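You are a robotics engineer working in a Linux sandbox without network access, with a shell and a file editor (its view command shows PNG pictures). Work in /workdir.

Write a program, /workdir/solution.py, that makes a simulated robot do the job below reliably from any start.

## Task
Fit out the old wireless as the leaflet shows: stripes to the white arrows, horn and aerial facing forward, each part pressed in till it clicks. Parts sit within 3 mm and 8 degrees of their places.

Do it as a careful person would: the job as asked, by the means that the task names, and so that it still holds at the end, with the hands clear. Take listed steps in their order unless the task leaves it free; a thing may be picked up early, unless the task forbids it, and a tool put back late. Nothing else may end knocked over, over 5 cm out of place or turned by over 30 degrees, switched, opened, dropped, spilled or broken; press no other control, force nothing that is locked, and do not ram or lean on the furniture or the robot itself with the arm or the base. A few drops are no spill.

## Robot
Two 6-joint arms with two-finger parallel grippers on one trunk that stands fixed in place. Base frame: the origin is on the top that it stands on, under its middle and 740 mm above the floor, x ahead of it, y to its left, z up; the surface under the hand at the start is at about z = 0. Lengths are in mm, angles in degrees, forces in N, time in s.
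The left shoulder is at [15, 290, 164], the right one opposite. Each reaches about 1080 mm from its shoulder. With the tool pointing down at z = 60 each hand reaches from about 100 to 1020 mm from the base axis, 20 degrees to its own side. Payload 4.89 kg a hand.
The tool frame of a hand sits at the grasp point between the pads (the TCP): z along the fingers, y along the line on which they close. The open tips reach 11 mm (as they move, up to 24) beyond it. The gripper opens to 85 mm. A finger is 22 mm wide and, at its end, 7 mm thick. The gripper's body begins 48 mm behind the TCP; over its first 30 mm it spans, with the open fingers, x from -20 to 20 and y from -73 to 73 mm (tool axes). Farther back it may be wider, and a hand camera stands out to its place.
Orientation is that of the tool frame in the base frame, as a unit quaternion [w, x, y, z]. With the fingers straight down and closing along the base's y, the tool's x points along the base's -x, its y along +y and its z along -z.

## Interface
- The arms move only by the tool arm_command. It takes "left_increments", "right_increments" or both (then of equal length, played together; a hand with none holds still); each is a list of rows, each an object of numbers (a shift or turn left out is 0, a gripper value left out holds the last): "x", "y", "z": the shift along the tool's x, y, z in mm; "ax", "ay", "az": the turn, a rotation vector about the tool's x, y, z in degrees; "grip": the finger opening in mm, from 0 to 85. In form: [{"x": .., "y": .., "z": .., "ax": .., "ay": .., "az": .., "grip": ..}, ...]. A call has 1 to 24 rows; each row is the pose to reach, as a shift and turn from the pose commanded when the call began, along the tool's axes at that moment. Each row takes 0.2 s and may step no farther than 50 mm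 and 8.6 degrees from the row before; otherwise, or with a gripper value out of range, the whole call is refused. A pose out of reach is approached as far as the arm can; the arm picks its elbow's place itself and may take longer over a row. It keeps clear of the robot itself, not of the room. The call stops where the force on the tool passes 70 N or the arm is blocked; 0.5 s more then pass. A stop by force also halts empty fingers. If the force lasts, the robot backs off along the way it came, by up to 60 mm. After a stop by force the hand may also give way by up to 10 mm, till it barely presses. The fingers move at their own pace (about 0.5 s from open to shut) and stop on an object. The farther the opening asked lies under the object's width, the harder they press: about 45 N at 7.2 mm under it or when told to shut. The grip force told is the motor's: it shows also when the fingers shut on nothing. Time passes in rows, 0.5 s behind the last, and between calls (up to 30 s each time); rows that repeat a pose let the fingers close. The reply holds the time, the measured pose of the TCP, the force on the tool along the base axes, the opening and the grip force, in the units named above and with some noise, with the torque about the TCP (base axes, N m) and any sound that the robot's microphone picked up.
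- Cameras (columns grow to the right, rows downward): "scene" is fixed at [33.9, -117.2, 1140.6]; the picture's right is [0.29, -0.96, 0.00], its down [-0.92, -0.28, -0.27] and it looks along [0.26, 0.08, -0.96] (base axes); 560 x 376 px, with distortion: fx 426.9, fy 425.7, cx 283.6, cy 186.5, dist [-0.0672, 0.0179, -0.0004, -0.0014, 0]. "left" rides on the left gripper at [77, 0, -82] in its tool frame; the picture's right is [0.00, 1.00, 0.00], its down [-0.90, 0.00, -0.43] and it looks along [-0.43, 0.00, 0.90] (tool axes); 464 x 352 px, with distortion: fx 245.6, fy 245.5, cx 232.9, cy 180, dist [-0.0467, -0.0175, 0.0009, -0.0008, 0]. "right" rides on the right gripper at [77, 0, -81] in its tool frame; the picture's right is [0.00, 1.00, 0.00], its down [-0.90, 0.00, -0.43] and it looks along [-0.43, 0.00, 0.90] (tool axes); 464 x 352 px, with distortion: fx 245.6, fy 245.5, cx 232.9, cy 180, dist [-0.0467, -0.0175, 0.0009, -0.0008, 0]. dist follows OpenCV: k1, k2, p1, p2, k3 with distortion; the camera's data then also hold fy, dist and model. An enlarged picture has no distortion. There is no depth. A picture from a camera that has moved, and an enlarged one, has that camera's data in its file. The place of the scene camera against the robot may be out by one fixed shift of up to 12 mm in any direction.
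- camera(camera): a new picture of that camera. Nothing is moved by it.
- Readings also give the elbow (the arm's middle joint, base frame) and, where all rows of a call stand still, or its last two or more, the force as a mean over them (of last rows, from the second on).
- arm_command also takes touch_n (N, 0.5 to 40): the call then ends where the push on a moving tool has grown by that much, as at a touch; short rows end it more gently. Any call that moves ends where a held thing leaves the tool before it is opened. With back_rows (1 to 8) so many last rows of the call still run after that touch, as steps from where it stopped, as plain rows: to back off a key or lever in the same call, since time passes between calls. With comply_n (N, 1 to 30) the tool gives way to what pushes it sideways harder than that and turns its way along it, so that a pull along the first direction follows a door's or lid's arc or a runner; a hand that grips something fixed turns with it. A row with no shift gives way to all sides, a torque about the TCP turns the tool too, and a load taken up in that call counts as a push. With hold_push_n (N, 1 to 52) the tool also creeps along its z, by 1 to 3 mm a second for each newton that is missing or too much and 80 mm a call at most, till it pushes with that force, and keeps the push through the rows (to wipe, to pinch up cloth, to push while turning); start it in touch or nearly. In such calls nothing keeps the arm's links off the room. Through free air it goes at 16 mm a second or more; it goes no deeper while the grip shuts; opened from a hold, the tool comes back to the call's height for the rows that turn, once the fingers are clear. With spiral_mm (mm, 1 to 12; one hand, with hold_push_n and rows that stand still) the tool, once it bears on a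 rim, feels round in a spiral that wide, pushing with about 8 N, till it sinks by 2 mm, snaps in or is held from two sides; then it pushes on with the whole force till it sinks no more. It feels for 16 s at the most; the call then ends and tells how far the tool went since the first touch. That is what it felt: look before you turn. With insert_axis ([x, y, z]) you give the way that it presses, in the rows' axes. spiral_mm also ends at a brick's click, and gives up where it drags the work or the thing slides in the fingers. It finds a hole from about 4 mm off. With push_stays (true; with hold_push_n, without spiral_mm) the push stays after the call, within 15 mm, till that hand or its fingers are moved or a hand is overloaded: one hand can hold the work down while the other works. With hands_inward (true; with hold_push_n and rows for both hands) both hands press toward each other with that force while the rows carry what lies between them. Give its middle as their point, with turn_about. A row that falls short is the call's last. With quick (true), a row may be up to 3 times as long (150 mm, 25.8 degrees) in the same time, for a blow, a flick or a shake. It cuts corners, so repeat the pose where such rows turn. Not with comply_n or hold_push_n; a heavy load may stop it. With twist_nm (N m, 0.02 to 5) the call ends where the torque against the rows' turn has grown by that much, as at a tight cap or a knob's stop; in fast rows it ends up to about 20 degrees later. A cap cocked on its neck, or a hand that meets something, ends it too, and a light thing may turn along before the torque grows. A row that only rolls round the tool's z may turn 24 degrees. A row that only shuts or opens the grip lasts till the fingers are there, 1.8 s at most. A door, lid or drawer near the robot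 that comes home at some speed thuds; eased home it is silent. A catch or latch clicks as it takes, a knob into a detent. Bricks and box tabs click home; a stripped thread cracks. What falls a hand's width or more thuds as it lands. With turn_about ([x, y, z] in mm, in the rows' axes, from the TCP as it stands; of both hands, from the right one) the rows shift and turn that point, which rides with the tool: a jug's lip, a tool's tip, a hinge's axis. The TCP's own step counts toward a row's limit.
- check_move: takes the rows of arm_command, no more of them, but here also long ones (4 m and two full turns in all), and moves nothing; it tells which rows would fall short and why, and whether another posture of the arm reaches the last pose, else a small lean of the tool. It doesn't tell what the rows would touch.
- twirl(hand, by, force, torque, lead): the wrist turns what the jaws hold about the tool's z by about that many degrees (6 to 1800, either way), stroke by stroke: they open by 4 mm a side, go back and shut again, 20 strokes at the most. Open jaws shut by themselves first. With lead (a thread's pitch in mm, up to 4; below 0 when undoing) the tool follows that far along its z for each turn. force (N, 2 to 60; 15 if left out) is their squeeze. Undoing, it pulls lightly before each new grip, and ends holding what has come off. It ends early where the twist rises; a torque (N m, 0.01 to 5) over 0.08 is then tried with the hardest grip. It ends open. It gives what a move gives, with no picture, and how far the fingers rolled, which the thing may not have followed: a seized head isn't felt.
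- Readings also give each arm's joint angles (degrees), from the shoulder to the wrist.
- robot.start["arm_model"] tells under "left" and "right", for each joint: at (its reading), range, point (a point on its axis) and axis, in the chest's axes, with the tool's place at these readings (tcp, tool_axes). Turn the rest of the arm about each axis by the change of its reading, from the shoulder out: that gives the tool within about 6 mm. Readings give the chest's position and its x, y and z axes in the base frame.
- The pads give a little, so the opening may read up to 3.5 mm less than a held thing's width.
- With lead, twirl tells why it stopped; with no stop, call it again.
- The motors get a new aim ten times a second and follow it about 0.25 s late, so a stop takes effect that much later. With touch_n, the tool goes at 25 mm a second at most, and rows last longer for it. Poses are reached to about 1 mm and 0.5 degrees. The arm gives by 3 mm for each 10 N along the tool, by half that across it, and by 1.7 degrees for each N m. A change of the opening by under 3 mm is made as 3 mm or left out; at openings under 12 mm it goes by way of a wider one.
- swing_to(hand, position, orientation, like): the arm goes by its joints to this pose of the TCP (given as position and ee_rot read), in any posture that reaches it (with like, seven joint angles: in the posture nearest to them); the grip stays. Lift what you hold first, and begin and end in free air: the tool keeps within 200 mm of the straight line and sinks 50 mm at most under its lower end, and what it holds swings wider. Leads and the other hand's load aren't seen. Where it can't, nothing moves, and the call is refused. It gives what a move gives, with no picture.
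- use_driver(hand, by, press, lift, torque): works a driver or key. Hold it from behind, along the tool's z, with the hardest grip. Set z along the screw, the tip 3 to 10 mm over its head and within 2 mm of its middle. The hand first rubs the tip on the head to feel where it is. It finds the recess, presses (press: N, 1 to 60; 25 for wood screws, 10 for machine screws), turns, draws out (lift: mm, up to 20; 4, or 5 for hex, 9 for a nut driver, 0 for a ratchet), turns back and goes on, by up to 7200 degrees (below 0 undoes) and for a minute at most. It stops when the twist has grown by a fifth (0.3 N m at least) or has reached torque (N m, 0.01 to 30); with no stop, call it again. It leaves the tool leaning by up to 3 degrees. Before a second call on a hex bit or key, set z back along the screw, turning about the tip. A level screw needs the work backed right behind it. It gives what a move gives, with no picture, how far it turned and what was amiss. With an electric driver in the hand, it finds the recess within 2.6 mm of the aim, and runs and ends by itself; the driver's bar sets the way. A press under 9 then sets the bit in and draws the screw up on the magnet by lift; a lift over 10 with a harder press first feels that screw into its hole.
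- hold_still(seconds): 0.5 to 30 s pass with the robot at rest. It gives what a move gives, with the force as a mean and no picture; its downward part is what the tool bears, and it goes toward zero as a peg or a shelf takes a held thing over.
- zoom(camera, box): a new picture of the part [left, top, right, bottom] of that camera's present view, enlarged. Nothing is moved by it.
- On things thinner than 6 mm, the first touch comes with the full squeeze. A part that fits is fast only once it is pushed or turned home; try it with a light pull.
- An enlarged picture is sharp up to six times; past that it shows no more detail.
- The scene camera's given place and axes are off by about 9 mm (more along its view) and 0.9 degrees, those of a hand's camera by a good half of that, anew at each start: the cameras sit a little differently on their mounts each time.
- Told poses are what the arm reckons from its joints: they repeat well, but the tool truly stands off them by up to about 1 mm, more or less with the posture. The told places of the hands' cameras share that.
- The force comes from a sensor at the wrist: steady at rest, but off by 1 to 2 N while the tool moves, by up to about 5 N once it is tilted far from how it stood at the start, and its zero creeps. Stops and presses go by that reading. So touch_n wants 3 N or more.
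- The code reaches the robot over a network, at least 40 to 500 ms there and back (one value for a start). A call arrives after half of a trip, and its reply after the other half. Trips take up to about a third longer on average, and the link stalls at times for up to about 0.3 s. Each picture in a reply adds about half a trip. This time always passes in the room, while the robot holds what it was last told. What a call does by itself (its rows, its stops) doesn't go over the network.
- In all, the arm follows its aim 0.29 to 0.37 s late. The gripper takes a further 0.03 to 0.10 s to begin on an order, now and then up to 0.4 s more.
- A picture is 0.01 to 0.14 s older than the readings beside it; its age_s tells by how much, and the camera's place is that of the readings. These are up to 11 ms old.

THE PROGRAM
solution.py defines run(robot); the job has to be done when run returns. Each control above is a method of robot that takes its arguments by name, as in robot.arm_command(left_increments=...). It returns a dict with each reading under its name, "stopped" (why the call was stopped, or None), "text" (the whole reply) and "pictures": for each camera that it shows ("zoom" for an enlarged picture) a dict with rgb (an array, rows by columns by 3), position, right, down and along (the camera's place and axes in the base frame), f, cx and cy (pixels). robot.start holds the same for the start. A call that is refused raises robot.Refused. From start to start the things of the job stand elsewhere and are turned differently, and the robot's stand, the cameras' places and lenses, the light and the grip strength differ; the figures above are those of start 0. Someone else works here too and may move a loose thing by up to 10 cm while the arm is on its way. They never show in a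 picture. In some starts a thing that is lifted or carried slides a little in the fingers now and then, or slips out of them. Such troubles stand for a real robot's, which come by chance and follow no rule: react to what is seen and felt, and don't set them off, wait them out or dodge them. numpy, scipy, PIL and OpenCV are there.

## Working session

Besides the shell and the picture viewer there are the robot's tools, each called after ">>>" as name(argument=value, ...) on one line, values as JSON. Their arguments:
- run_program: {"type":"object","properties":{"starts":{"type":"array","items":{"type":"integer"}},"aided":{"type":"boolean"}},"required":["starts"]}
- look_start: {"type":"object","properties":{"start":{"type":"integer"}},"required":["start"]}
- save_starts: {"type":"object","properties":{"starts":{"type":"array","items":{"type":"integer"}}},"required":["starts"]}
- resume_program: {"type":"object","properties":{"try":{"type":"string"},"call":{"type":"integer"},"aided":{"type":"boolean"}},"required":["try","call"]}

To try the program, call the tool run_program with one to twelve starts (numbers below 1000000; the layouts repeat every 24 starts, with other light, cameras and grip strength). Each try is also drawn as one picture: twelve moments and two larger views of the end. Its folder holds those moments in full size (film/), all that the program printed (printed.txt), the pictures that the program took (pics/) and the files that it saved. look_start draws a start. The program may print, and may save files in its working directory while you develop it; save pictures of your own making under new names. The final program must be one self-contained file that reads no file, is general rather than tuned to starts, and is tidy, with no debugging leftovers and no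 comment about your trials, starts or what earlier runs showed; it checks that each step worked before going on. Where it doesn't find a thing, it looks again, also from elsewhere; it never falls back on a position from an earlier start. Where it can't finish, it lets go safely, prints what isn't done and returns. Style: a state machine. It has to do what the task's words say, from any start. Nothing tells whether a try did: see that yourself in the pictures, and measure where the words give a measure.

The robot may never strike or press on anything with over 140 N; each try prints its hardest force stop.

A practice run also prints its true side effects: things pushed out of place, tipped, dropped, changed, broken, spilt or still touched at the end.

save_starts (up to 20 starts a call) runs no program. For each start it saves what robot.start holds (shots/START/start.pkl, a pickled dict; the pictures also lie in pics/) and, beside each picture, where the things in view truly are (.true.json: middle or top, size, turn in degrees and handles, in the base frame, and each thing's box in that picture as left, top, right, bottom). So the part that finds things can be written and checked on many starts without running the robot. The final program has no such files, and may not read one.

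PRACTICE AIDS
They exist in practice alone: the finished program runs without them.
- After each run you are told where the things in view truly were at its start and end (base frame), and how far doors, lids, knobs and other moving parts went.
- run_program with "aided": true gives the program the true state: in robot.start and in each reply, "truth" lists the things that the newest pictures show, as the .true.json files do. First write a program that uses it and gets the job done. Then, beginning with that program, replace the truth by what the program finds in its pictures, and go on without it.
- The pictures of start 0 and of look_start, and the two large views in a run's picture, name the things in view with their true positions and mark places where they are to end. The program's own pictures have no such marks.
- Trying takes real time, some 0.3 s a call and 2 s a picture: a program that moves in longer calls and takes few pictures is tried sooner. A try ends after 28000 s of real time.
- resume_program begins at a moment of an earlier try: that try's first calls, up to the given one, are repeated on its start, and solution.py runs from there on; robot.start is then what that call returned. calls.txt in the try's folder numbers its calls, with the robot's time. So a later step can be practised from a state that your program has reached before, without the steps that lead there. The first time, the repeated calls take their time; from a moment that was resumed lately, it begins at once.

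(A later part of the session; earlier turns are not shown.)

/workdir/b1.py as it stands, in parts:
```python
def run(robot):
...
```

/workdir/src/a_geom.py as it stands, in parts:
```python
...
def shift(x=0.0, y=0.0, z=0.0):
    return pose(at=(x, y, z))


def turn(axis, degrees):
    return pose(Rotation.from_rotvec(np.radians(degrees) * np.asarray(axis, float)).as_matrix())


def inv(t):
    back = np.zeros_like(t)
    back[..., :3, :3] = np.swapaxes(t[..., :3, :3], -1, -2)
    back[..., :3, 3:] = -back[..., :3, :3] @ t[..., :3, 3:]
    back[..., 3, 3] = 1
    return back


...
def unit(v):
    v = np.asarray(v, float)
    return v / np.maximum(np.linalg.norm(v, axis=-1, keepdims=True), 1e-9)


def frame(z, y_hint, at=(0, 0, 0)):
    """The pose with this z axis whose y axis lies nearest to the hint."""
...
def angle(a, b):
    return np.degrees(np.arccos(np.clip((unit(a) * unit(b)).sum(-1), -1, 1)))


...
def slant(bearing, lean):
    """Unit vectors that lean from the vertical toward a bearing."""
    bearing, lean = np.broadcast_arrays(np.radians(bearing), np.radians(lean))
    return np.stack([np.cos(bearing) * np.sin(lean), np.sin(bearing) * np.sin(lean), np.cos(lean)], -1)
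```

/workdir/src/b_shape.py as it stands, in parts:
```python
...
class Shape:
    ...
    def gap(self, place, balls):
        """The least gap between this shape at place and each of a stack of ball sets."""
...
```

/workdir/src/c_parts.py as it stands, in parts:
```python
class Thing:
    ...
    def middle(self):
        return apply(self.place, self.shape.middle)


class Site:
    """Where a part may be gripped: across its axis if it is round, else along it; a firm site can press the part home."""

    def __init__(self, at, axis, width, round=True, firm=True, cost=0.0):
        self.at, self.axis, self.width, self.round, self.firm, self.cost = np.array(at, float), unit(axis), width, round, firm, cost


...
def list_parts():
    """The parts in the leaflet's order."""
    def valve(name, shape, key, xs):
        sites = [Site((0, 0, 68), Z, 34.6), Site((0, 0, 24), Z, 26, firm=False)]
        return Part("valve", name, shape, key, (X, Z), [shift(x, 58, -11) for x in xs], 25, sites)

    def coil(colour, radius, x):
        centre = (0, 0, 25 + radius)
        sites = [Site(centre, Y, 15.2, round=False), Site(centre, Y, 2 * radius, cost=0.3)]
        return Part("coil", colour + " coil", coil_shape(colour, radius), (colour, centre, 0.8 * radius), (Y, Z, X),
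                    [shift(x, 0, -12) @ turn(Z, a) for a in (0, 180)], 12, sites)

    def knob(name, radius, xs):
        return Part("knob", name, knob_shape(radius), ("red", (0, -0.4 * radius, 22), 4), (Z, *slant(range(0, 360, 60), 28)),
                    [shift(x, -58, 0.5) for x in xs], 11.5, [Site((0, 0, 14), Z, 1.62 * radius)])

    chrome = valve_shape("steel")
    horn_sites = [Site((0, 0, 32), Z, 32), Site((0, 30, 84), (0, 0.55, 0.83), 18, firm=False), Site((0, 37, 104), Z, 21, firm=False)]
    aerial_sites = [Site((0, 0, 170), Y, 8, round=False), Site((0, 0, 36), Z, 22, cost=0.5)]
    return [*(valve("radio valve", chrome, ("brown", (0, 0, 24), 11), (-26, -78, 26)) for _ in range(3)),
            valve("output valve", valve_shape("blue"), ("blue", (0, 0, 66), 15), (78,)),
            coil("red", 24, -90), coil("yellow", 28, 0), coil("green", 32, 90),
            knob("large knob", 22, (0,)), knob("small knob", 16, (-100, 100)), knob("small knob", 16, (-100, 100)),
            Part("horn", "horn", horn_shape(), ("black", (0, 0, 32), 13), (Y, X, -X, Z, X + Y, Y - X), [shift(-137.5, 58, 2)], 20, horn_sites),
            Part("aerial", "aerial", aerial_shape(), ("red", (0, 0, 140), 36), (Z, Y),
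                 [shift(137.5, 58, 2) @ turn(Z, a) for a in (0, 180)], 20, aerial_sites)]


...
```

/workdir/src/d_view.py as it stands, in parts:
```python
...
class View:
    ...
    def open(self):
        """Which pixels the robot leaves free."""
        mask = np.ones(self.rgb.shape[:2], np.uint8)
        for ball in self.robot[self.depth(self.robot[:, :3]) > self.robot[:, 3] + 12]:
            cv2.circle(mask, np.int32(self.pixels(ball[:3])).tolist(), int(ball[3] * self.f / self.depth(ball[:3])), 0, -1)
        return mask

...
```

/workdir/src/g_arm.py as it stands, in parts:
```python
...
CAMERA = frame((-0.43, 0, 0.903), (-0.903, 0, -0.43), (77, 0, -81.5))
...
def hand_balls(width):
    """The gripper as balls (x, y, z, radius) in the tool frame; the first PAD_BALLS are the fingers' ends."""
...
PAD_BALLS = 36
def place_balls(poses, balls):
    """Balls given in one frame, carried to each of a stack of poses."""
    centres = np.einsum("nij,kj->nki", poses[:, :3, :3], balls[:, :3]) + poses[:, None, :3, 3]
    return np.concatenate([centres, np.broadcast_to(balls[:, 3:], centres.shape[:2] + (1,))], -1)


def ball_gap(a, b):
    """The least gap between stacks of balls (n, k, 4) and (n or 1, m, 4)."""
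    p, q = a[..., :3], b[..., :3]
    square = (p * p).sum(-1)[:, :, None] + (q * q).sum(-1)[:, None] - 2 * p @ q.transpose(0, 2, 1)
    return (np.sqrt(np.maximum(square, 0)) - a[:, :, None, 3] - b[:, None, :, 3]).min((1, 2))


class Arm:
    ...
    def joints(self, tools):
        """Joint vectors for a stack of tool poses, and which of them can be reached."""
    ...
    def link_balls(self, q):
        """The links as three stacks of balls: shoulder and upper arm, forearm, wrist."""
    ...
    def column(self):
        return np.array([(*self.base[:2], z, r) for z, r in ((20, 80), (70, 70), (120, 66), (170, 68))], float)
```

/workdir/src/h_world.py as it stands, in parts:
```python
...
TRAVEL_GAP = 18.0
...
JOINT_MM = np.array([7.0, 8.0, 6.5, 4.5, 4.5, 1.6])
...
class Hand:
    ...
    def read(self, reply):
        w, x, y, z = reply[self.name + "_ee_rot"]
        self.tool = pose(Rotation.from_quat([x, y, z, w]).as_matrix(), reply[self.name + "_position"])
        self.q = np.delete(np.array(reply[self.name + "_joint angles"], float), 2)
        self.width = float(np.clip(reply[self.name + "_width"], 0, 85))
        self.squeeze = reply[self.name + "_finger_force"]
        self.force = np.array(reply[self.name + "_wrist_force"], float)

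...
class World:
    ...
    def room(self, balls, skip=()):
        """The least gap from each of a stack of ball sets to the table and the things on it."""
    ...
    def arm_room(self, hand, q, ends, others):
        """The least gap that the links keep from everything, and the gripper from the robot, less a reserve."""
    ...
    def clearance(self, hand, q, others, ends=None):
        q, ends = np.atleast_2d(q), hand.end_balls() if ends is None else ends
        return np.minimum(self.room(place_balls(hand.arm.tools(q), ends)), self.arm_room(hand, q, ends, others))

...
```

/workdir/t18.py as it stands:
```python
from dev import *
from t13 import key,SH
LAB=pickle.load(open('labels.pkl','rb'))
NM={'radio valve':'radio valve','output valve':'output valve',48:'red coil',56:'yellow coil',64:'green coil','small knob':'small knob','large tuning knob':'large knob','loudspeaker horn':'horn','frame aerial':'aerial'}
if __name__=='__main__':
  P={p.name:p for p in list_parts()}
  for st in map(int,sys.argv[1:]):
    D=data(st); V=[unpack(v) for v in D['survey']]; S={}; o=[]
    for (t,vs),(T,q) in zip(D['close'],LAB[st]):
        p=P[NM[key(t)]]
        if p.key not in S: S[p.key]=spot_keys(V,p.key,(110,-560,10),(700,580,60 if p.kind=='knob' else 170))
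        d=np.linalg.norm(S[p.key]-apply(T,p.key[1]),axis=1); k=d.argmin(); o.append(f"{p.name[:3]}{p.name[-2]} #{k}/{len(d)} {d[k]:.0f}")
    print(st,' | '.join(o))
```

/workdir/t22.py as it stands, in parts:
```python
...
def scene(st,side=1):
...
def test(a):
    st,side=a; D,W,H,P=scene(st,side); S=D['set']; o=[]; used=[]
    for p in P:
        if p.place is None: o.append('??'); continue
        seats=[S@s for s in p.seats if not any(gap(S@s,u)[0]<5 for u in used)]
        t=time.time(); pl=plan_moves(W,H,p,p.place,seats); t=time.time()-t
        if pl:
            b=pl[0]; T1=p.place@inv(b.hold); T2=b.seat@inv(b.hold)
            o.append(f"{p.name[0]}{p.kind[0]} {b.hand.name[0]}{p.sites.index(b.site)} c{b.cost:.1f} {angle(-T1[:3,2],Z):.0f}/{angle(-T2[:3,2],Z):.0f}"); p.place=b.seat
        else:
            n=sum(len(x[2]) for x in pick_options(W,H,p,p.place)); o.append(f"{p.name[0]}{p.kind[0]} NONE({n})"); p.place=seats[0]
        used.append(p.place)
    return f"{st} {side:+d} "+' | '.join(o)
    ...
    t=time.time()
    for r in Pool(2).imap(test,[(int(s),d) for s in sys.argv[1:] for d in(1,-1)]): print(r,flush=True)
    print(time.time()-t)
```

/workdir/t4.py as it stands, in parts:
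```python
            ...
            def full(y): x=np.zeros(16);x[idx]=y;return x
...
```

>>> run_program(starts=[0], aided=true)

```text
start 0: the program ran to its end; ended at 35 s after 26 calls; force stops 0; side effects: none; picture: runs/011_start0/film.png
truly, at the start (base frame, mm): wireless set middle [353.0, 71.0, 47.0], turned 81.0 degrees; radio valve middle [478.0, 288.0, 22.0], turned 59.0 degrees; radio valve middle [388.0, 437.0, 27.0], turned -26.0 degrees; radio valve middle [232.0, 433.0, 27.0], turned 101.0 degrees; output valve middle [302.0, 401.0, 27.0], turned -39.0 degrees; plug-in coil middle [395.0, -142.0, 20.0], turned 22.0 degrees; plug-in coil middle [330.0, -325.0, 55.0], turned -90.0 degrees; plug-in coil middle [330.0, -175.0, 58.0], turned -90.0 degrees; small knob middle [290.0, -236.0, 23.0], turned -3.0 degrees; large tuning knob middle [181.0, -324.0, 20.0], turned 120.0 degrees; small knob middle [218.0, -160.0, 23.0], turned -106.0 degrees; loudspeaker horn middle [345.0, 306.0, 34.0], turned -89.0 degrees; frame aerial middle [430.0, -250.0, 110.0], turned -70.0 degrees; blue t-shirt middle [602.0, 96.0, 32.0], its own corners (two of the hem, then the upper outer ends) [[681.0, 100.0, 1.0], [609.0, 92.0, 1.0], [553.0, 194.0, 1.0], [657.0, 19.0, 1.0]], the middle of its top edge [518.0, 118.0, 5.0], 20% lying open; leaflet middle [596.0, -266.0, 133.0], turned -88.0 degrees; coil board middle [330.0, -250.0, 18.0], turned -90.0 degrees
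truly, at the end (base frame, mm): wireless set middle [353.0, 71.0, 47.0], turned 81.0 degrees; radio valve middle [478.0, 288.0, 22.0], turned 59.0 degrees; radio valve middle [388.0, 437.0, 27.0], turned -26.0 degrees; radio valve middle [232.0, 433.0, 27.0], turned 101.0 degrees; output valve middle [302.0, 401.0, 27.0], turned -39.0 degrees; plug-in coil middle [395.0, -142.0, 20.0], turned 22.0 degrees; plug-in coil middle [330.0, -325.0, 55.0], turned -90.0 degrees; plug-in coil middle [330.0, -175.0, 58.0], turned -90.0 degrees; small knob middle [290.0, -236.0, 23.0], turned -3.0 degrees; large tuning knob middle [181.0, -324.0, 20.0], turned 120.0 degrees; small knob middle [218.0, -160.0, 23.0], turned -106.0 degrees; loudspeaker horn middle [345.0, 306.0, 34.0], turned -89.0 degrees; frame aerial middle [430.0, -250.0, 110.0], turned -70.0 degrees; blue t-shirt middle [602.0, 96.0, 32.0], its own corners (two of the hem, then the upper outer ends) [[681.0, 100.0, 1.0], [609.0, 92.0, 1.0], [553.0, 194.0, 1.0], [657.0, 19.0, 1.0]], the middle of its top edge [518.0, 118.0, 5.0], 20% lying open
5904243772742387), np.float64(0.24320324446318747)) [-0.8 -0.6 -0.1] [ 1.4  1.3 -0.2]
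every row is in reach
40 None (np.float64(0.5747823842772897), np.float64(0.3060583446388491)) (np.float64(0.5904243772742387), np.float64(0.24320324446318747)) [-1.5 -0.8 -0.2] [ 1.5  1.4 -0.2]
every row is in reach
20 None (np.float64(0.42743528527526825), np.float64(0.645243135332469)) (np.float64(0.5904243772742387), np.float64(0.24320324446318747)) [-0.7 -0.4 -0.3] [ 1.6  1.5 -0.1]
every row is in reach
10 None (np.float64(0.6585115615933503), np.float64(0.3060583446388491)) (np.float64(0.5904243772742387), np.float64(0.24320324446318747)) [-1.  -0.9 -0.3] [1.4 1.6 0. ]
every row is in reach
0 None (np.float64(0.8453422446990706), np.float64(0.27909298892707296)) (np.float64(0.5904243772742387), np.float64(0.24320324446318747)) [-1.1 -0.6  0.2] [ 1.4  1.3 -0.3]
every row is in reach
-6 None (np.float64(0.21619176514101174), np.float64(0.23086146344092293)) (np.float64(0.5904243772742387), np.float64(0.24320324446318747)) [-0.8 -0.8 -0.4] [ 1.8  1.5 -0.2]
dx 3 None (np.float64(0.6132145184681485), np.float64(0.23086146344092293)) (np.float64(0.5904243772742387), np.float64(0.24320324446318747)) [-0.8 -0.8  0. ] [ 1.4  1.3 -0.1]
dx 6 None (np.float64(0.4468588810307916), np.float64(0.3505435785206012)) (np.float64(0.5904243772742387), np.float64(0.24320324446318747)) [-0.4 -0.7 -0.5] [ 1.6  1.4 -0.1]
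dx 9 None (np.float64(1.1248634486756774), np.float64(0.1797208851107013)) (np.float64(0.43111395881218434), np.float64(0.2577247728407626)) [ 3.4 -0.2  0.3] [-2.4  0.8 -0.5]
time_s: 31.0
left_position: [419.1, 7.9, 407.5]
left_ee_rot: [-0.003, 0.001, 0.924, -0.383]
left_wrist_force: [-1.7, -1.1, -0.5]
left_mean force: [-1.73, -0.94, -0.55]
left_torque: [0.07, -0.09, 0.2]
left_width: 35.2
left_finger_force: 0.0
left_joint angles: [15.7, -10.2, 0.0, 104.5, 109.0, 46.9, 21.4]
left_elbow: [-14.0, 433.8, 582.0]
right_position: [420.4, -11.0, 411.3]
right_ee_rot: [-0.269, 0.653, -0.653, -0.272]
right_wrist_force: [1.7, 1.0, -0.3]
right_mean force: [1.62, 1.22, -0.24]
right_torque: [-0.05, 0.15, 0.17]
right_width: 34.7
right_finger_force: 0.0
right_joint angles: [15.3, -10.4, 0.0, 104.0, 108.1, 47.0, -68.9]
right_elbow: [-15.9, -434.0, 582.2]
left joints allow a turn about the tool's z of: [190.0, -150.0]
chest position: [0.0, -0.1, 163.9]
chest axes: [[1.0, 0.0, 0.0], [0.0, 1.0, 0.0], [0.0, 0.0, 1.0]]
None (np.float64(69.98839970342878), np.float64(0.3295173883089819))
cpu 0.6
```

```bash
cd /workdir; cat $(ls -d runs/*|tail -1)/printed.txt | cut -c1-260 | head -50; ls $(ls -d runs/*|tail -1)/pics
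```

```text
(array([[ 15.3347468 , -10.55521081, 104.18859256, 108.4465858 ,
         47.00521334, -68.80335697]]), array([ True])) (array([[ 15.78269395, -10.21963818, 104.53621857, 109.53235223,
         47.12126126,  21.7876165 ]]), array([ True]))
model gap [4.79659804]
every row is in reach
70 None (np.float64(0.772382988661777), np.float64(0.3060583446388491)) (np.float64(0.5904243772742387), np.float64(0.24320324446318747)) [-0.8 -0.6 -0.1] [ 1.4  1.3 -0.2]
every row is in reach
40 None (np.float64(0.5747823842772897), np.float64(0.3060583446388491)) (np.float64(0.5904243772742387), np.float64(0.24320324446318747)) [-1.5 -0.8 -0.2] [ 1.5  1.4 -0.2]
every row is in reach
20 None (np.float64(0.42743528527526825), np.float64(0.645243135332469)) (np.float64(0.5904243772742387), np.float64(0.24320324446318747)) [-0.7 -0.4 -0.3] [ 1.6  1.5 -0.1]
every row is in reach
10 None (np.float64(0.6585115615933503), np.float64(0.3060583446388491)) (np.float64(0.5904243772742387), np.float64(0.24320324446318747)) [-1.  -0.9 -0.3] [1.4 1.6 0. ]
every row is in reach
0 None (np.float64(0.8453422446990706), np.float64(0.27909298892707296)) (np.float64(0.5904243772742387), np.float64(0.24320324446318747)) [-1.1 -0.6  0.2] [ 1.4  1.3 -0.3]
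every row is in reach
-6 None (np.float64(0.21619176514101174), np.float64(0.23086146344092293)) (np.float64(0.5904243772742387), np.float64(0.24320324446318747)) [-0.8 -0.8 -0.4] [ 1.8  1.5 -0.2]
dx 3 None (np.float64(0.6132145184681485), np.float64(0.23086146344092293)) (np.float64(0.5904243772742387), np.float64(0.24320324446318747)) [-0.8 -0.8  0. ] [ 1.4  1.3 -0.1]
dx 6 None (np.float64(0.4468588810307916), np.float64(0.3505435785206012)) (np.float64(0.5904243772742387), np.float64(0.24320324446318747)) [-0.4 -0.7 -0.5] [ 1.6  1.4 -0.1]
dx 9 None (np.float64(1.1248634486756774), np.float64(0.1797208851107013)) (np.float64(0.43111395881218434), np.float64(0.2577247728407626)) [ 3.4 -0.2  0.3] [-2.4  0.8 -0.5]
time_s: 31.0
left_position: [419.1, 7.9, 407.5]
left_ee_rot: [-0.003, 0.001, 0.924, -0.383]
left_wrist_force: [-1.7, -1.1, -0.5]
left_mean force: [-1.73, -0.94, -0.55]
left_torque: [0.07, -0.09, 0.2]
left_width: 35.2
left_finger_force: 0.0
left_joint angles: [15.7, -10.2, 0.0, 104.5, 109.0, 46.9, 21.4]
left_elbow: [-14.0, 433.8, 582.0]
right_position: [420.4, -11.0, 411.3]
right_ee_rot: [-0.269, 0.653, -0.653, -0.272]
right_wrist_force: [1.7, 1.0, -0.3]
right_mean force: [1.62, 1.22, -0.24]
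right_torque: [-0.05, 0.15, 0.17]
right_width: 34.7
right_finger_force: 0.0
right_joint angles: [15.3, -10.4, 0.0, 104.0, 108.1, 47.0, -68.9]
right_elbow: [-15.9, -434.0, 582.2]
left joints allow a turn about the tool's z of: [190.0, -150.0]
chest position: [0.0, -0.1, 163.9]
chest axes: [[1.0, 0.0, 0.0], [0.0, 1.0, 0.0], [0.0, 0.0, 1.0]]
None (np.float64(69.98839970342878), np.float64(0.3295173883089819))
cpu 0.6
000_left.json
000_left.png
000_right.json
000_right.png
000_scene.json
000_scene.png
020_left.json
020_left.png
021_right.json
021_right.png
```

```bash
cd /workdir
python - <<'E'
s=open('/workdir/src/c_parts.py').read()
s=s.replace("""        sites = [Site((0, 0, 68), Z, 34.6), Site((0, 0, 24), Z, 26, firm=False)]
""","""        sites = [Site((0, 0, 69), Z, 34.6), Site((0, 0, 60), Z, 33.6, firm=False, cost=0.3), Site((0, 0, 24), Z, 26, firm=False)]
""")
s=s.replace("""        sites = [Site(centre, Y, 15.2, round=False), Site(centre, Y, 2 * radius, cost=0.3)]
""","""        sites = [Site((0, 0, 8 + 2 * radius), Y, 15.2, round=False), Site(centre, Y, 2 * radius, cost=0.6),
                 Site((0, 0, 17), X, 32, round=False, firm=False)]
""")
s=s.replace("Site((0, 0, 170), Y, 8, round=False)","Site((0, 0, 170), Y, 10, round=False)")
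open('/workdir/src/c_parts.py','w').write(s)
E
cat > src/k_plan.py <<'E'


# ---------------------------------------------------------------- planning grasps

DEPTHS = (5.0, 11.0, 16.0, 19.5)
HOVER = 12.0
STANDOFF = 55.0
RUNS = (8, 17, 27, 40, STANDOFF)
RELEASE = 5.0
HANDOVER_COST = 1.6


class Grasp:
    """A hand's grip on a site, with the part's pose in the tool frame.

    The hand comes or goes at this opening along way (tool frame); seat is where this grip can set the part in."""

    def __init__(self, hand, site, hold, cost=0.0, opening=None, way=-Z, seat=None):
        self.hand, self.site, self.hold, self.cost, self.way, self.seat = hand, site, hold, cost, way, seat
        self.opening = site.width + 12 if opening is None else opening

    def tool(self, place, back=0.0):
        return place @ inv(self.hold) @ shift(*self.way * back)


def moved(tools, offsets):
    tools = tools.copy()
    tools[..., :3, 3] += offsets
    return tools


def swept(tools, ways, width, runs=RUNS):
    return np.concatenate([place_balls(moved(tools, ways * run), hand_balls(width)) for run in runs], 1)


def pinch(gaps, scale):
    """A cost that grows as a gap closes, and is endless where there is none."""
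    return np.where(gaps > 0, 2.0 * np.exp(-np.maximum(gaps, 0) / scale), np.inf)


def site_grasps(part, site, up):
    """Tool poses in the part's frame at which the fingers close on the site alone, and their costs.

    Among them are those that close square to up."""
    base = frame(-site.axis, np.cross(site.axis, up + (1e-3, 2e-3, 0)), site.at) if site.round else frame(-Z, site.axis, site.at)
    rolls = np.array([turn(Z, roll) for roll in range(0, 360, 15 if site.round else 180)])
    pitches = np.array([turn(Y, pitch) for pitch in np.arange(-180, 180, 7.5)])
    tools = (base @ rolls[:, None, None] @ pitches[:, None] @ np.array([shift(z=-depth) for depth in DEPTHS])).reshape(-1, 4, 4)
    balls = place_balls(tools, hand_balls(site.width))
    costs = site.cost + ((np.resize(DEPTHS, len(tools)) - 5) / 14) ** 3 + pinch(part.shape.gap(np.eye(4), balls[:, PAD_BALLS:]), 0.7)
    usable = np.isfinite(costs) & (part.shape.gap(np.eye(4), balls[:, :PAD_BALLS]) > -1.6)
    return tools[usable], costs[usable]


def free_ways(world, part, place, tools, width, opening, margin):
    """How the open hand best leaves the part at this place from each tool pose, and the cost of the tight spots on that way."""
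    shut, wide = place_balls(tools, hand_balls(width)), place_balls(tools, hand_balls(opening))
    costs = pinch(np.minimum(world.room(shut, [part]) - 0.6, world.room(wide, [part]) - margin), 2.2)
    live = np.flatnonzero(np.isfinite(costs))
    costs[live] += 0.5 * pinch(world.room(wide[live, PAD_BALLS:], [part]) - 1.5, 4)
    ways, best = np.zeros((len(tools), 3)), np.full(len(tools), np.inf)
    for extra, way in ((0.0, -tools[live, :3, 2]), (0.05, np.tile(Z, (len(live), 1)))):
        balls = swept(tools[live], way, opening)
        cost = extra + 0.5 * pinch(world.room(balls, [part]) - margin, 2.2) + pinch(part.shape.gap(place, balls) - 0.3, 0.7)
        better = cost < best[live]
        best[live[better]], ways[live[better]] = cost[better], way[better]
    return costs + best, ways


def arm_costs(world, hand, stations, width):
    """The cost of the arm's postures at stacks of tool poses that it passes one after the other."""
    solved = [hand.arm.joints(tools) for tools in stations]
    ok = np.all([ok & (np.abs(q - solved[0][0]).max(1, initial=0) < 45) for q, ok in solved], 0)
    costs = np.where(ok, 0.0, np.inf)
    if ok.any():
        gaps = np.min([world.arm_room(hand, q[ok], hand_balls(width)[PAD_BALLS:], hand.other.arm.column()) for q, _ in solved], 0)
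        slack = np.min([np.minimum(q[ok] - hand.arm.range[:, 0], hand.arm.range[:, 1] - q[ok]).min(1) for q, _ in solved], 0)
        costs[ok] = 0.5 * pinch(gaps - 2, 10) + 0.5 * pinch(slack - 3, 8)
    return costs


def by_cost(grasps):
    return sorted((grasp for grasp in grasps if np.isfinite(grasp.cost)), key=lambda grasp: grasp.cost)


def pick_grasps(world, hands, part, place):
    """The grasps that can take the part from this place, best first."""
    found = []
    for site in part.sites:
        grasps, costs = site_grasps(part, site, place[2, :3])
        tools = place @ grasps
        costs += (angle(-tools[:, :3, 2], Z) / 70) ** 2 + 1.2 * np.abs(tools[:, 2, 1])
        tools, costs = tools[tools[:, 2, 2] < -0.25], costs[tools[:, 2, 2] < -0.25]
        wide, narrow = (free_ways(world, part, place, tools, site.width, min(site.width + spare, 85), 0.6) for spare in (13, 6))
        tight = narrow[0] + 0.8 < wide[0]
        costs += np.where(tight, narrow[0] + 0.8, wide[0])
        live = np.isfinite(costs)
        tools, costs, ways, spares = tools[live], costs[live], np.where(tight[:, None], narrow[1], wide[1])[live], np.where(tight, 6, 13)[live]
        costs += 0.5 * pinch(world.room(swept(tools, Z, site.width, RUNS[1::2]), [part]) - 0.6, 2.2)
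        for hand in hands:
            totals = costs + arm_costs(world, hand, [tools, moved(tools, STANDOFF * ways), moved(tools, STANDOFF * Z)], site.width)
            found += [Grasp(hand, site, inv(tools[k]) @ place, totals[k], min(site.width + spares[k], 85), ways[k] @ tools[k, :3, :3])
                      for k in np.argsort(totals)[:400]]
    return by_cost(found)


def seat_grasps(world, part, seats, grasps):
    """Those of the grasps that can set the part into one of the seats, with that seat and their way out, best first."""
    found, rise = [], (part.plunge + HOVER) * Z
    for hand, site in dict.fromkeys((grasp.hand, grasp.site) for grasp in grasps):
        group = [grasp for grasp in grasps if grasp.hand is hand and grasp.site is site]
        local = inv(np.array([grasp.hold for grasp in group]))
        base = np.array([grasp.cost for grasp in group]) + (angle(-local[:, :3, 2], Z) / 45) ** 2 + np.abs(local[:, 2, 1]) + 1.5 * (not site.firm)
        if part.kind == "valve":
            base += 0.5 * (angle((local @ CAMERA)[:, :3, 3] * (1, 1, 0), -Y) > 55)
        for seat in seats:
            k = np.flatnonzero(local[:, 2, 2] < 0.05)
            costs = base[k] + arm_costs(world, hand, [seat @ local[k], moved(seat @ local[k], rise)], site.width)
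            k, costs = k[np.isfinite(costs)], costs[np.isfinite(costs)]
            tight, ways = free_ways(world, part, seat, seat @ local[k], site.width, site.width + RELEASE, -0.6)
            k, costs, ways = (v[np.isfinite(tight)] for v in (k, costs + tight, ways))
            tools = seat @ local[k]
            costs += 0.5 * pinch(world.room(swept(tools, rise, site.width, (-0.06, 0.35, 0.7, 1.0)), [part]) - 0.3, 2.2)
            costs += 0.3 * arm_costs(world, hand, [moved(tools, STANDOFF * ways)], site.width)
            found += [Grasp(hand, site, group[i].hold, cost, site.width + RELEASE, way @ tool[:3, :3], seat) for i, cost, way, tool in zip(k, costs, ways, tools)]
    return by_cost(found)


def taker_grasps(world, hand, part, seats, up):
    """The grasps with which this hand could set the part in, were it handed over."""
    return seat_grasps(world, part, seats, [Grasp(hand, site, hold, cost) for site in part.sites
                                            for tools, costs in [site_grasps(part, site, up)] for hold, cost in zip(inv(tools), costs)])


def crossings(part, giver, takers):
    """Those of the takers' grasps that can come and close while the giver holds the part, and let it go; best first."""
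    found, tool = [], inv(giver.hold)[None]
    holding, leaving = place_balls(tool, hand_balls(giver.site.width)), swept(tool, -tool[:, :3, 2], giver.site.width + 9, (0, *RUNS))
    for site in part.sites if part.shape.gap(np.eye(4), leaving)[0] > -0.5 else ():
        group = [taker for taker in takers if taker.site is site and angle(taker.hold[2, :3], giver.hold[2, :3]) > 55][:500]
        tools = inv(np.reshape([taker.hold for taker in group], (-1, 4, 4)))
        k = np.flatnonzero(ball_gap(place_balls(tools, hand_balls(site.width)), holding) > 2.2)[:60]
        coming = swept(tools[k], -tools[k, :3, 2], site.width + 11, (0, *RUNS))
        gaps = np.minimum(ball_gap(coming, holding), ball_gap(place_balls(tools[k], hand_balls(site.width)), leaving) + 1)
        costs = pinch(gaps - 2.2, 2.5) + pinch(part.shape.gap(np.eye(4), coming) - 0.5, 1.0)
        found += [Grasp(group[i].hand, site, group[i].hold, group[i].cost + cost, site.width + 11, seat=group[i].seat) for i, cost in zip(k, costs)]
    return by_cost(found)


MEETINGS = np.array([shift(x, y, z) @ frame(-slant(bearing, lean), X) @ turn(Z, roll)
                     for x, y, z in ((400, 0, 230), (400, 0, 300), (450, 90, 300), (450, -90, 300), (350, 0, 380), (470, 0, 400))
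                     for lean in (10, 30, 50, 70, 90) for bearing in range(0, 360, 30) for roll in range(0, 360, 30)])


def meeting(world, part, giver, taker):
    """A place in free air at which the part can pass from one grasp to the other, or None."""
    places = MEETINGS @ giver.hold
    solved = [grasp.hand.arm.joints(grasp.tool(places, back)) for back in (0, STANDOFF + 15) for grasp in (giver, taker)]
    k = np.flatnonzero(np.all([ok & (np.abs(q - solved[i % 2][0]).max(1) < 35) for i, (q, ok) in enumerate(solved)], 0))
    slack = np.min([np.minimum(q[k] - g.hand.arm.range[:, 0], g.hand.arm.range[:, 1] - q[k]).min(1, initial=99) for (q, _), g in zip(solved, 2 * (giver, taker))], 0)
    costs = pinch(slack, 10) + places[k, 2, 3] / 300 + (np.abs(solved[0][0][k] - giver.hand.q) @ JOINT_MM) / 2500
    order = np.argsort(costs)[:160]
    k, costs, bodies = k[order], costs[order], []
    for grasp, (q, _) in zip(2 * (giver, taker), solved):
        hand, ends = grasp.hand, np.concatenate([hand_balls(grasp.site.width + 11), place_balls(grasp.hold[None], part.balls[::4])[0]])
        costs += pinch(world.clearance(hand, q[k], hand.other.arm.column(), ends) - TRAVEL_GAP + 4, 6)
        bodies.append((np.concatenate(hand.arm.link_balls(q[k]), 1), place_balls(hand.arm.tools(q[k]), hand_balls(85)[PAD_BALLS:])))
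    for i, j in ((0, 1), (1, 0), (0, 3), (3, 0), (2, 1), (1, 2)):
        costs += 0.3 * pinch(ball_gap(bodies[i][0], np.concatenate(bodies[j], 1)) - 14, 15)
    return places[k[costs.argmin()]] if np.isfinite(costs).any() else None


def plan_pick(world, hands, part, place, seats, shunned=()):
    """The best grasp for taking the part so that it can be set in, by the same hand or after a handover; its cost is that of the whole."""
    picks = pick_grasps(world, hands, part, place)
    for pick in picks:
        pick.cost += sum(1.5 for tool in shunned if np.less(gap(tool, pick.tool(place)), (12, 12)).all())
    best, cost = None, np.inf
    for direct in seat_grasps(world, part, seats, picks)[:1]:
        best, cost = next(pick for pick in picks if pick.hold is direct.hold), direct.cost
    picks, pairs = by_cost(picks), []
    for hand in hands:
        mine = [pick for pick in picks if pick.hand is hand and pick.cost + HANDOVER_COST + 0.8 < cost]
        takers = taker_grasps(world, hand.other, part, seats, place[2, :3]) if mine else []
        for site in part.sites:
            for pick in [pick for pick in mine if pick.site is site][:10]:
                pairs += [(pick.cost + taker.cost + HANDOVER_COST, pick, taker) for taker in crossings(part, pick, takers)[:1]]
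    for total, pick, taker in sorted(pairs, key=lambda pair: pair[0])[:8]:
        if total < cost and meeting(world, part, Grasp(pick.hand, pick.site, pick.hold), taker) is not None:
            best, cost = pick, total
    if best:
        best.cost = cost
    return best


def plan_carry(world, part, held, seats):
    """The best grasp for setting in a part that is held: the present one, or one of the other hand with the place to meet."""
    best, place = next(iter(seat_grasps(world, part, seats, [held])), None), None
    if not best or best.cost > HANDOVER_COST + 1.2:
        takers = crossings(part, held, taker_grasps(world, held.hand.other, part, seats, held.hold[1, :3]))
        for taker in takers[:40:4]:
            if not best or taker.cost + HANDOVER_COST < best.cost:
                place = meeting(world, part, held, taker)
                if place is not None:
                    return taker, place
    return best, None
E
python - <<'E'
s=open('/workdir/t22.py').read()
a=s.index('        t=time.time(); pl=plan_moves'); b=s.index('        used.append')
s=s[:a]+'''        t=time.time(); b=plan_pick(W,H,p,p.place,seats); t=time.time()-t
        if b:
            T1=b.tool(p.place); pl=p.place; p.place=None; g,m=plan_carry(W,p,Grasp(b.hand,b.site,b.hold),seats)
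            if g is None: o.append('LOST'); p.place=seats[0]
            else:
                T2=g.seat@inv(g.hold)
                if p.kind in('valve','horn') or p.name=='red coil' or b.cost>3.3: o.append(f"{p.name[0]}{p.kind[0]} {b.hand.name[0]}{p.sites.index(b.site)}{'' if m is None else '>'+str(p.sites.index(g.site))} c{b.cost:.1f} {angle(-T1[:3,2],Z):.0f}/{angle(-T2[:3,2],Z):.0f} {t:.0f}s")
                p.place=g.seat
        else:
            n=len(pick_grasps(W,H,p,p.place)); o.append(f"{p.name[0]}{p.kind[0]} NONE({n})"); p.place=seats[0]
'''+s[b:]
s=s.replace("for d in(1,-1)]","for d in(1-2*(int(s)%2),)]")
open('/workdir/t22.py','w').write(s)
s=open('/workdir/src/g_arm.py').read()
s=s.replace(".min((1, 2))",".min((1, 2), initial=999)")
open('/workdir/src/g_arm.py','w').write(s)
E
export OMP_NUM_THREADS=1 OPENBLAS_NUM_THREADS=1; python t22.py 0 1 2 3 4 5 6 7 8 9 10 11
```

```text
0 +1 rv l2>0 c3.1 8/0 26s | rv r0>0 c3.2 4/0 15s | rv l0 c4.9 52/37 1s | ov r2>0 c3.7 5/8 8s | rc r1>0 c6.2 1/23 3s | hh r0>2 c6.2 20/30 2s
1 -1 rv r2>0 c4.6 1/0 23s | rv r0 c0.4 1/0 4s | rv r2>0 c3.9 4/0 7s | ov r2>0 c3.5 4/0 9s | rc l2>0 c5.0 0/23 3s | hh r0 c4.0 33/68 4s
2 +1 rv l0>0 c3.2 3/0 24s | rv l0 c3.8 44/45 1s | rv r2>0 c5.4 13/0 8s | ov l0 c4.4 36/53 4s | rc l0 c1.2 16/15 1s | hh l0 c4.6 46/60 3s
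3 -1 rv r2>0 c2.8 3/0 28s | rv l2>0 c4.8 39/0 11s | rv l0 c0.7 1/0 3s | ov l0 c3.8 56/30 5s | rc NONE(0) | hh l0>2 c5.8 34/30 3s
4 +1 rv l0>0 c3.1 4/0 9s | rv r2>0 c3.4 4/0 13s | rv r2>0 c3.6 5/0 9s | ov l2>0 c3.8 5/8 6s | rc l1>0 c4.7 1/22 4s | hh r1>0 c4.3 1/53 4s
5 -1 rv r0 c0.4 0/0 8s | rv r2>0 c3.0 5/0 14s | rv l0>0 c6.7 15/0 4s | ov r2>0 c4.7 15/0 9s | rc l1>0 c5.5 0/15 4s | hh l1>0 c4.9 23/53 3s
6 +1 rv l2>0 c3.2 0/0 26s | rv r0>0 c6.3 15/0 6s | rv l2>0 c3.3 27/0 6s | ov r2>0 c3.7 9/0 9s | rc l2>0 c4.5 1/22 4s | hh r2>0 c4.8 6/52 3s
7 -1 rv l0>0 c3.3 1/0 22s | rv l0 c0.5 10/0 5s | rv r0>0 c6.4 29/0 6s | ov r1>0 c6.3 17/15 3s | rc l2>0 c5.0 0/22 4s | hh r2 c3.5 22/22 2s
8 +1 rv l2>0 c3.2 0/0 27s | rv r2>0 c3.3 2/0 14s | rv l0 c3.9 51/37 5s | ov r0 c3.1 31/53 6s | rc l0 c1.3 8/8 1s | hh r0 c3.6 21/60 2s
9 -1 rv r0 c1.9 44/30 5s | rv l0>0 c3.6 4/0 17s | rv r2>0 c3.1 7/0 6s | ov NONE(1) | rc l1>0 c4.7 1/23 3s | hh r2 c3.8 33/30 1s
10 +1 rv NONE(0) | rv r2>0 c3.2 1/0 12s | rv l2>0 c3.5 4/8 7s | ov l0 c2.8 48/37 1s | rc l0 c1.2 15/15 1s | hh l0 c3.7 39/60 3s
11 -1 rv r2>0 c5.1 4/0 20s | rv l0>0 c4.4 1/0 10s | rv r0 c0.5 0/0 3s | ov l0 c3.1 48/38 5s | rc l1>0 c4.7 0/15 2s | hh r0 c3.5 36/60 2s
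384.0094599723816
```

```bash
cd /workdir; python - <<'E'
s=open('/workdir/src/k_plan.py').read()
s=s.replace("""        group = [grasp for grasp in grasps if grasp.hand is hand and grasp.site is site]
        local""","""        group = [grasp for grasp in grasps if grasp.hand is hand and grasp.site is site]
        local""")
s=s.replace("dict.fromkeys((grasp.hand, grasp.site) for grasp in grasps):","dict.fromkeys((grasp.hand, grasp.site) for grasp in grasps if grasp.site.firm):")
s=s.replace(" + np.abs(local[:, 2, 1]) + 1.5 * (not site.firm)"," + np.abs(local[:, 2, 1]) + site.toll")
s=s.replace("""            k = np.flatnonzero(local[:, 2, 2] < 0.05)
""","""            k = np.argsort(base)[:min((local[:, 2, 2] < 0.05).sum(), 1500 // len(seats))]
""")
s=s.replace("for site in part.sites\n                                            for tools","for site in part.sites if site.firm\n                                            for tools")
open('/workdir/src/k_plan.py','w').write(s)
s=open('/workdir/src/c_parts.py').read()
s=s.replace('''a firm site can press the part home."""

    def __init__(self, at, axis, width, round=True, firm=True, cost=0.0):
        self.at, self.axis, self.width, self.round, self.firm, self.cost = np.array(at, float), unit(axis), width, round, firm, cost''','''only a firm site can press the part home.

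    Any grip on it has its cost, and pressing by it the toll besides."""

    def __init__(self, at, axis, width, round=True, firm=True, cost=0.0, toll=0.0):
        self.at, self.axis, self.width, self.round = np.array(at, float), unit(axis), width, round
        self.firm, self.cost, self.toll = firm, cost, toll''')
s=s.replace("(0, 0.55, 0.83), 18, firm=False), Site((0, 37, 104), Z, 21, firm=False)]","(0, 0.55, 0.83), 18, toll=1.5), Site((0, 37, 104), Z, 21, toll=1.5)]")
open('/workdir/src/c_parts.py','w').write(s)
E
cat > t25.py <<'E'
from t22 import *
import cProfile
for st,name in [(3,'red coil'),(9,'output valve')]:
    D,W,H,P=scene(st,-1); p=[x for x in P if x.name==name][0]
    for x in P:
        if x.name=='radio valve': x.place=None
    print(st,p.place[:3,3],p.place[:3,2],[(t.name,t.middle.round()) for t in W.things if t.place is not None and t is not p and np.linalg.norm(t.middle-p.middle)<130])
    for site in p.sites:
        g,c=site_grasps(p,site,p.place[2,:3]); T=p.place@g; T=T[T[:,2,2]<-.25]
        sh=W.room(place_balls(T,hand_balls(site.width)),[p]); wi=W.room(place_balls(T,hand_balls(site.width+6)),[p]); k=np.minimum(sh,wi).argmax()
        b=place_balls(T[k:k+1],hand_balls(site.width+6))
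        print(len(T),sh[k],wi[k],angle(-T[k,:3,2],Z),[(t.name,round(t.shape.gap(t.place,b)[0],1)) for t in W.things if t.place is not None and t is not p and t.shape.gap(t.place,b)[0]<3])
D,W,H,P=scene(0,1); p=P[0]; plan_pick(W,H,p,p.place,[D['set']@s for s in p.seats])
cProfile.run("plan_pick(W,H,p,p.place,[D['set']@s for s in p.seats])",'prof'); import pstats; pstats.Stats('prof').sort_stats('cumtime').print_stats(14)
E
export OMP_NUM_THREADS=1 OPENBLAS_NUM_THREADS=1; python t25.py | cut -c1-220
```

```text
3 [ 282.1  -249.35   20.05] [ 0.17  0.99 -0.01] [('coil board', array([ 326., -258.,   18.])), ('yellow coil', array([ 315., -332.,   56.])), ('green coil', array([ 337., -183.,   60.])), ('large knob', array([ 267., -31Traceback (most recent call last):
  File "/workdir/t25.py", line 10, in <module>
    sh=W.room(place_balls(T,hand_balls(site.width)),[p]); wi=W.room(place_balls(T,hand_balls(site.width+6)),[p]); k=np.minimum(sh,wi).argmax()
                                                                                                                    ~~~~~~~~~~~~~~~~~~~~~~~~^^
ValueError: attempt to get argmax of an empty sequence
```

```bash
cd /workdir; sed -i 's/^        sh=W.room/        if not len(T): continue\n        sh=W.room/' t25.py; export OMP_NUM_THREADS=1 OPENBLAS_NUM_THREADS=1; python t25.py | cut -c1-200
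```

```text
3 [ 282.1  -249.35   20.05] [ 0.17  0.99 -0.01] [('coil board', array([ 326., -258.,   18.])), ('yellow coil', array([ 315., -332.,   56.])), ('green coil', array([ 337., -183.,   60.])), ('large knob
618 -0.3999999999999999 -1.4 37.539189110572906 [('coil board', np.float64(-1.4)), ('green coil', np.float64(0.5))]
114 -0.3999999999999999 -2.0278639793395996 22.136711004018803 [('coil board', np.float64(-2.0))]
9 [464.73 417.06  35.98] [-0.91  0.37 -0.2 ] [('valve board', array([346., 377.,  18.]))]
1352 -3.4 -3.4 29.092827665127054 [('valve board', np.float64(-3.4))]
1442 0.6000000000000001 1.2568541526794434 55.85512514980931 [('valve board', np.float64(1.3))]
1440 -0.15735926628112784 1.6 30.450675794436403 [('valve board', np.float64(1.6))]
Wed Dec 30 18:29:02 2026    prof

         2753073 function calls in 6.086 seconds

   Ordered by: cumulative time
   List reduced from 175 to 14 due to restriction <14>

   ncalls  tottime  percall  cumtime  percall filename:lineno(function)
        1    0.000    0.000    6.086    6.086 {built-in method builtins.exec}
        1    0.001    0.001    6.086    6.086 <string>:1(<module>)
        1    0.002    0.002    6.085    6.085 /workdir/src/k_plan.py:173(plan_pick)
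       60    0.098    0.002    3.661    0.061 /workdir/src/k_plan.py:135(crossings)
    81671    0.246    0.000    1.659    0.000 /workdir/src/a_geom.py:64(angle)
      717    1.413    0.002    1.553    0.002 /workdir/src/g_arm.py:37(ball_gap)
       18    0.003    0.000    1.354    0.075 /workdir/src/k_plan.py:55(free_ways)
        2    0.005    0.003    1.271    0.636 /workdir/src/k_plan.py:129(taker_grasps)
        3    0.009    0.003    1.190    0.397 /workdir/src/k_plan.py:107(seat_grasps)
     2204    0.105    0.000    1.034    0.000 /workdir/src/g_arm.py:31(place_balls)
      727    0.399    0.001    1.031    0.001 /workdir/src/b_shape.py:140(gap)
   163410    0.355    0.000    0.999    0.000 /workdir/src/a_geom.py:49(unit)
        1    0.003    0.003    0.964    0.964 /workdir/src/k_plan.py:86(pick_grasps)
      223    0.125    0.001    0.956    0.004 /workdir/src/h_world.py:49(room)
```

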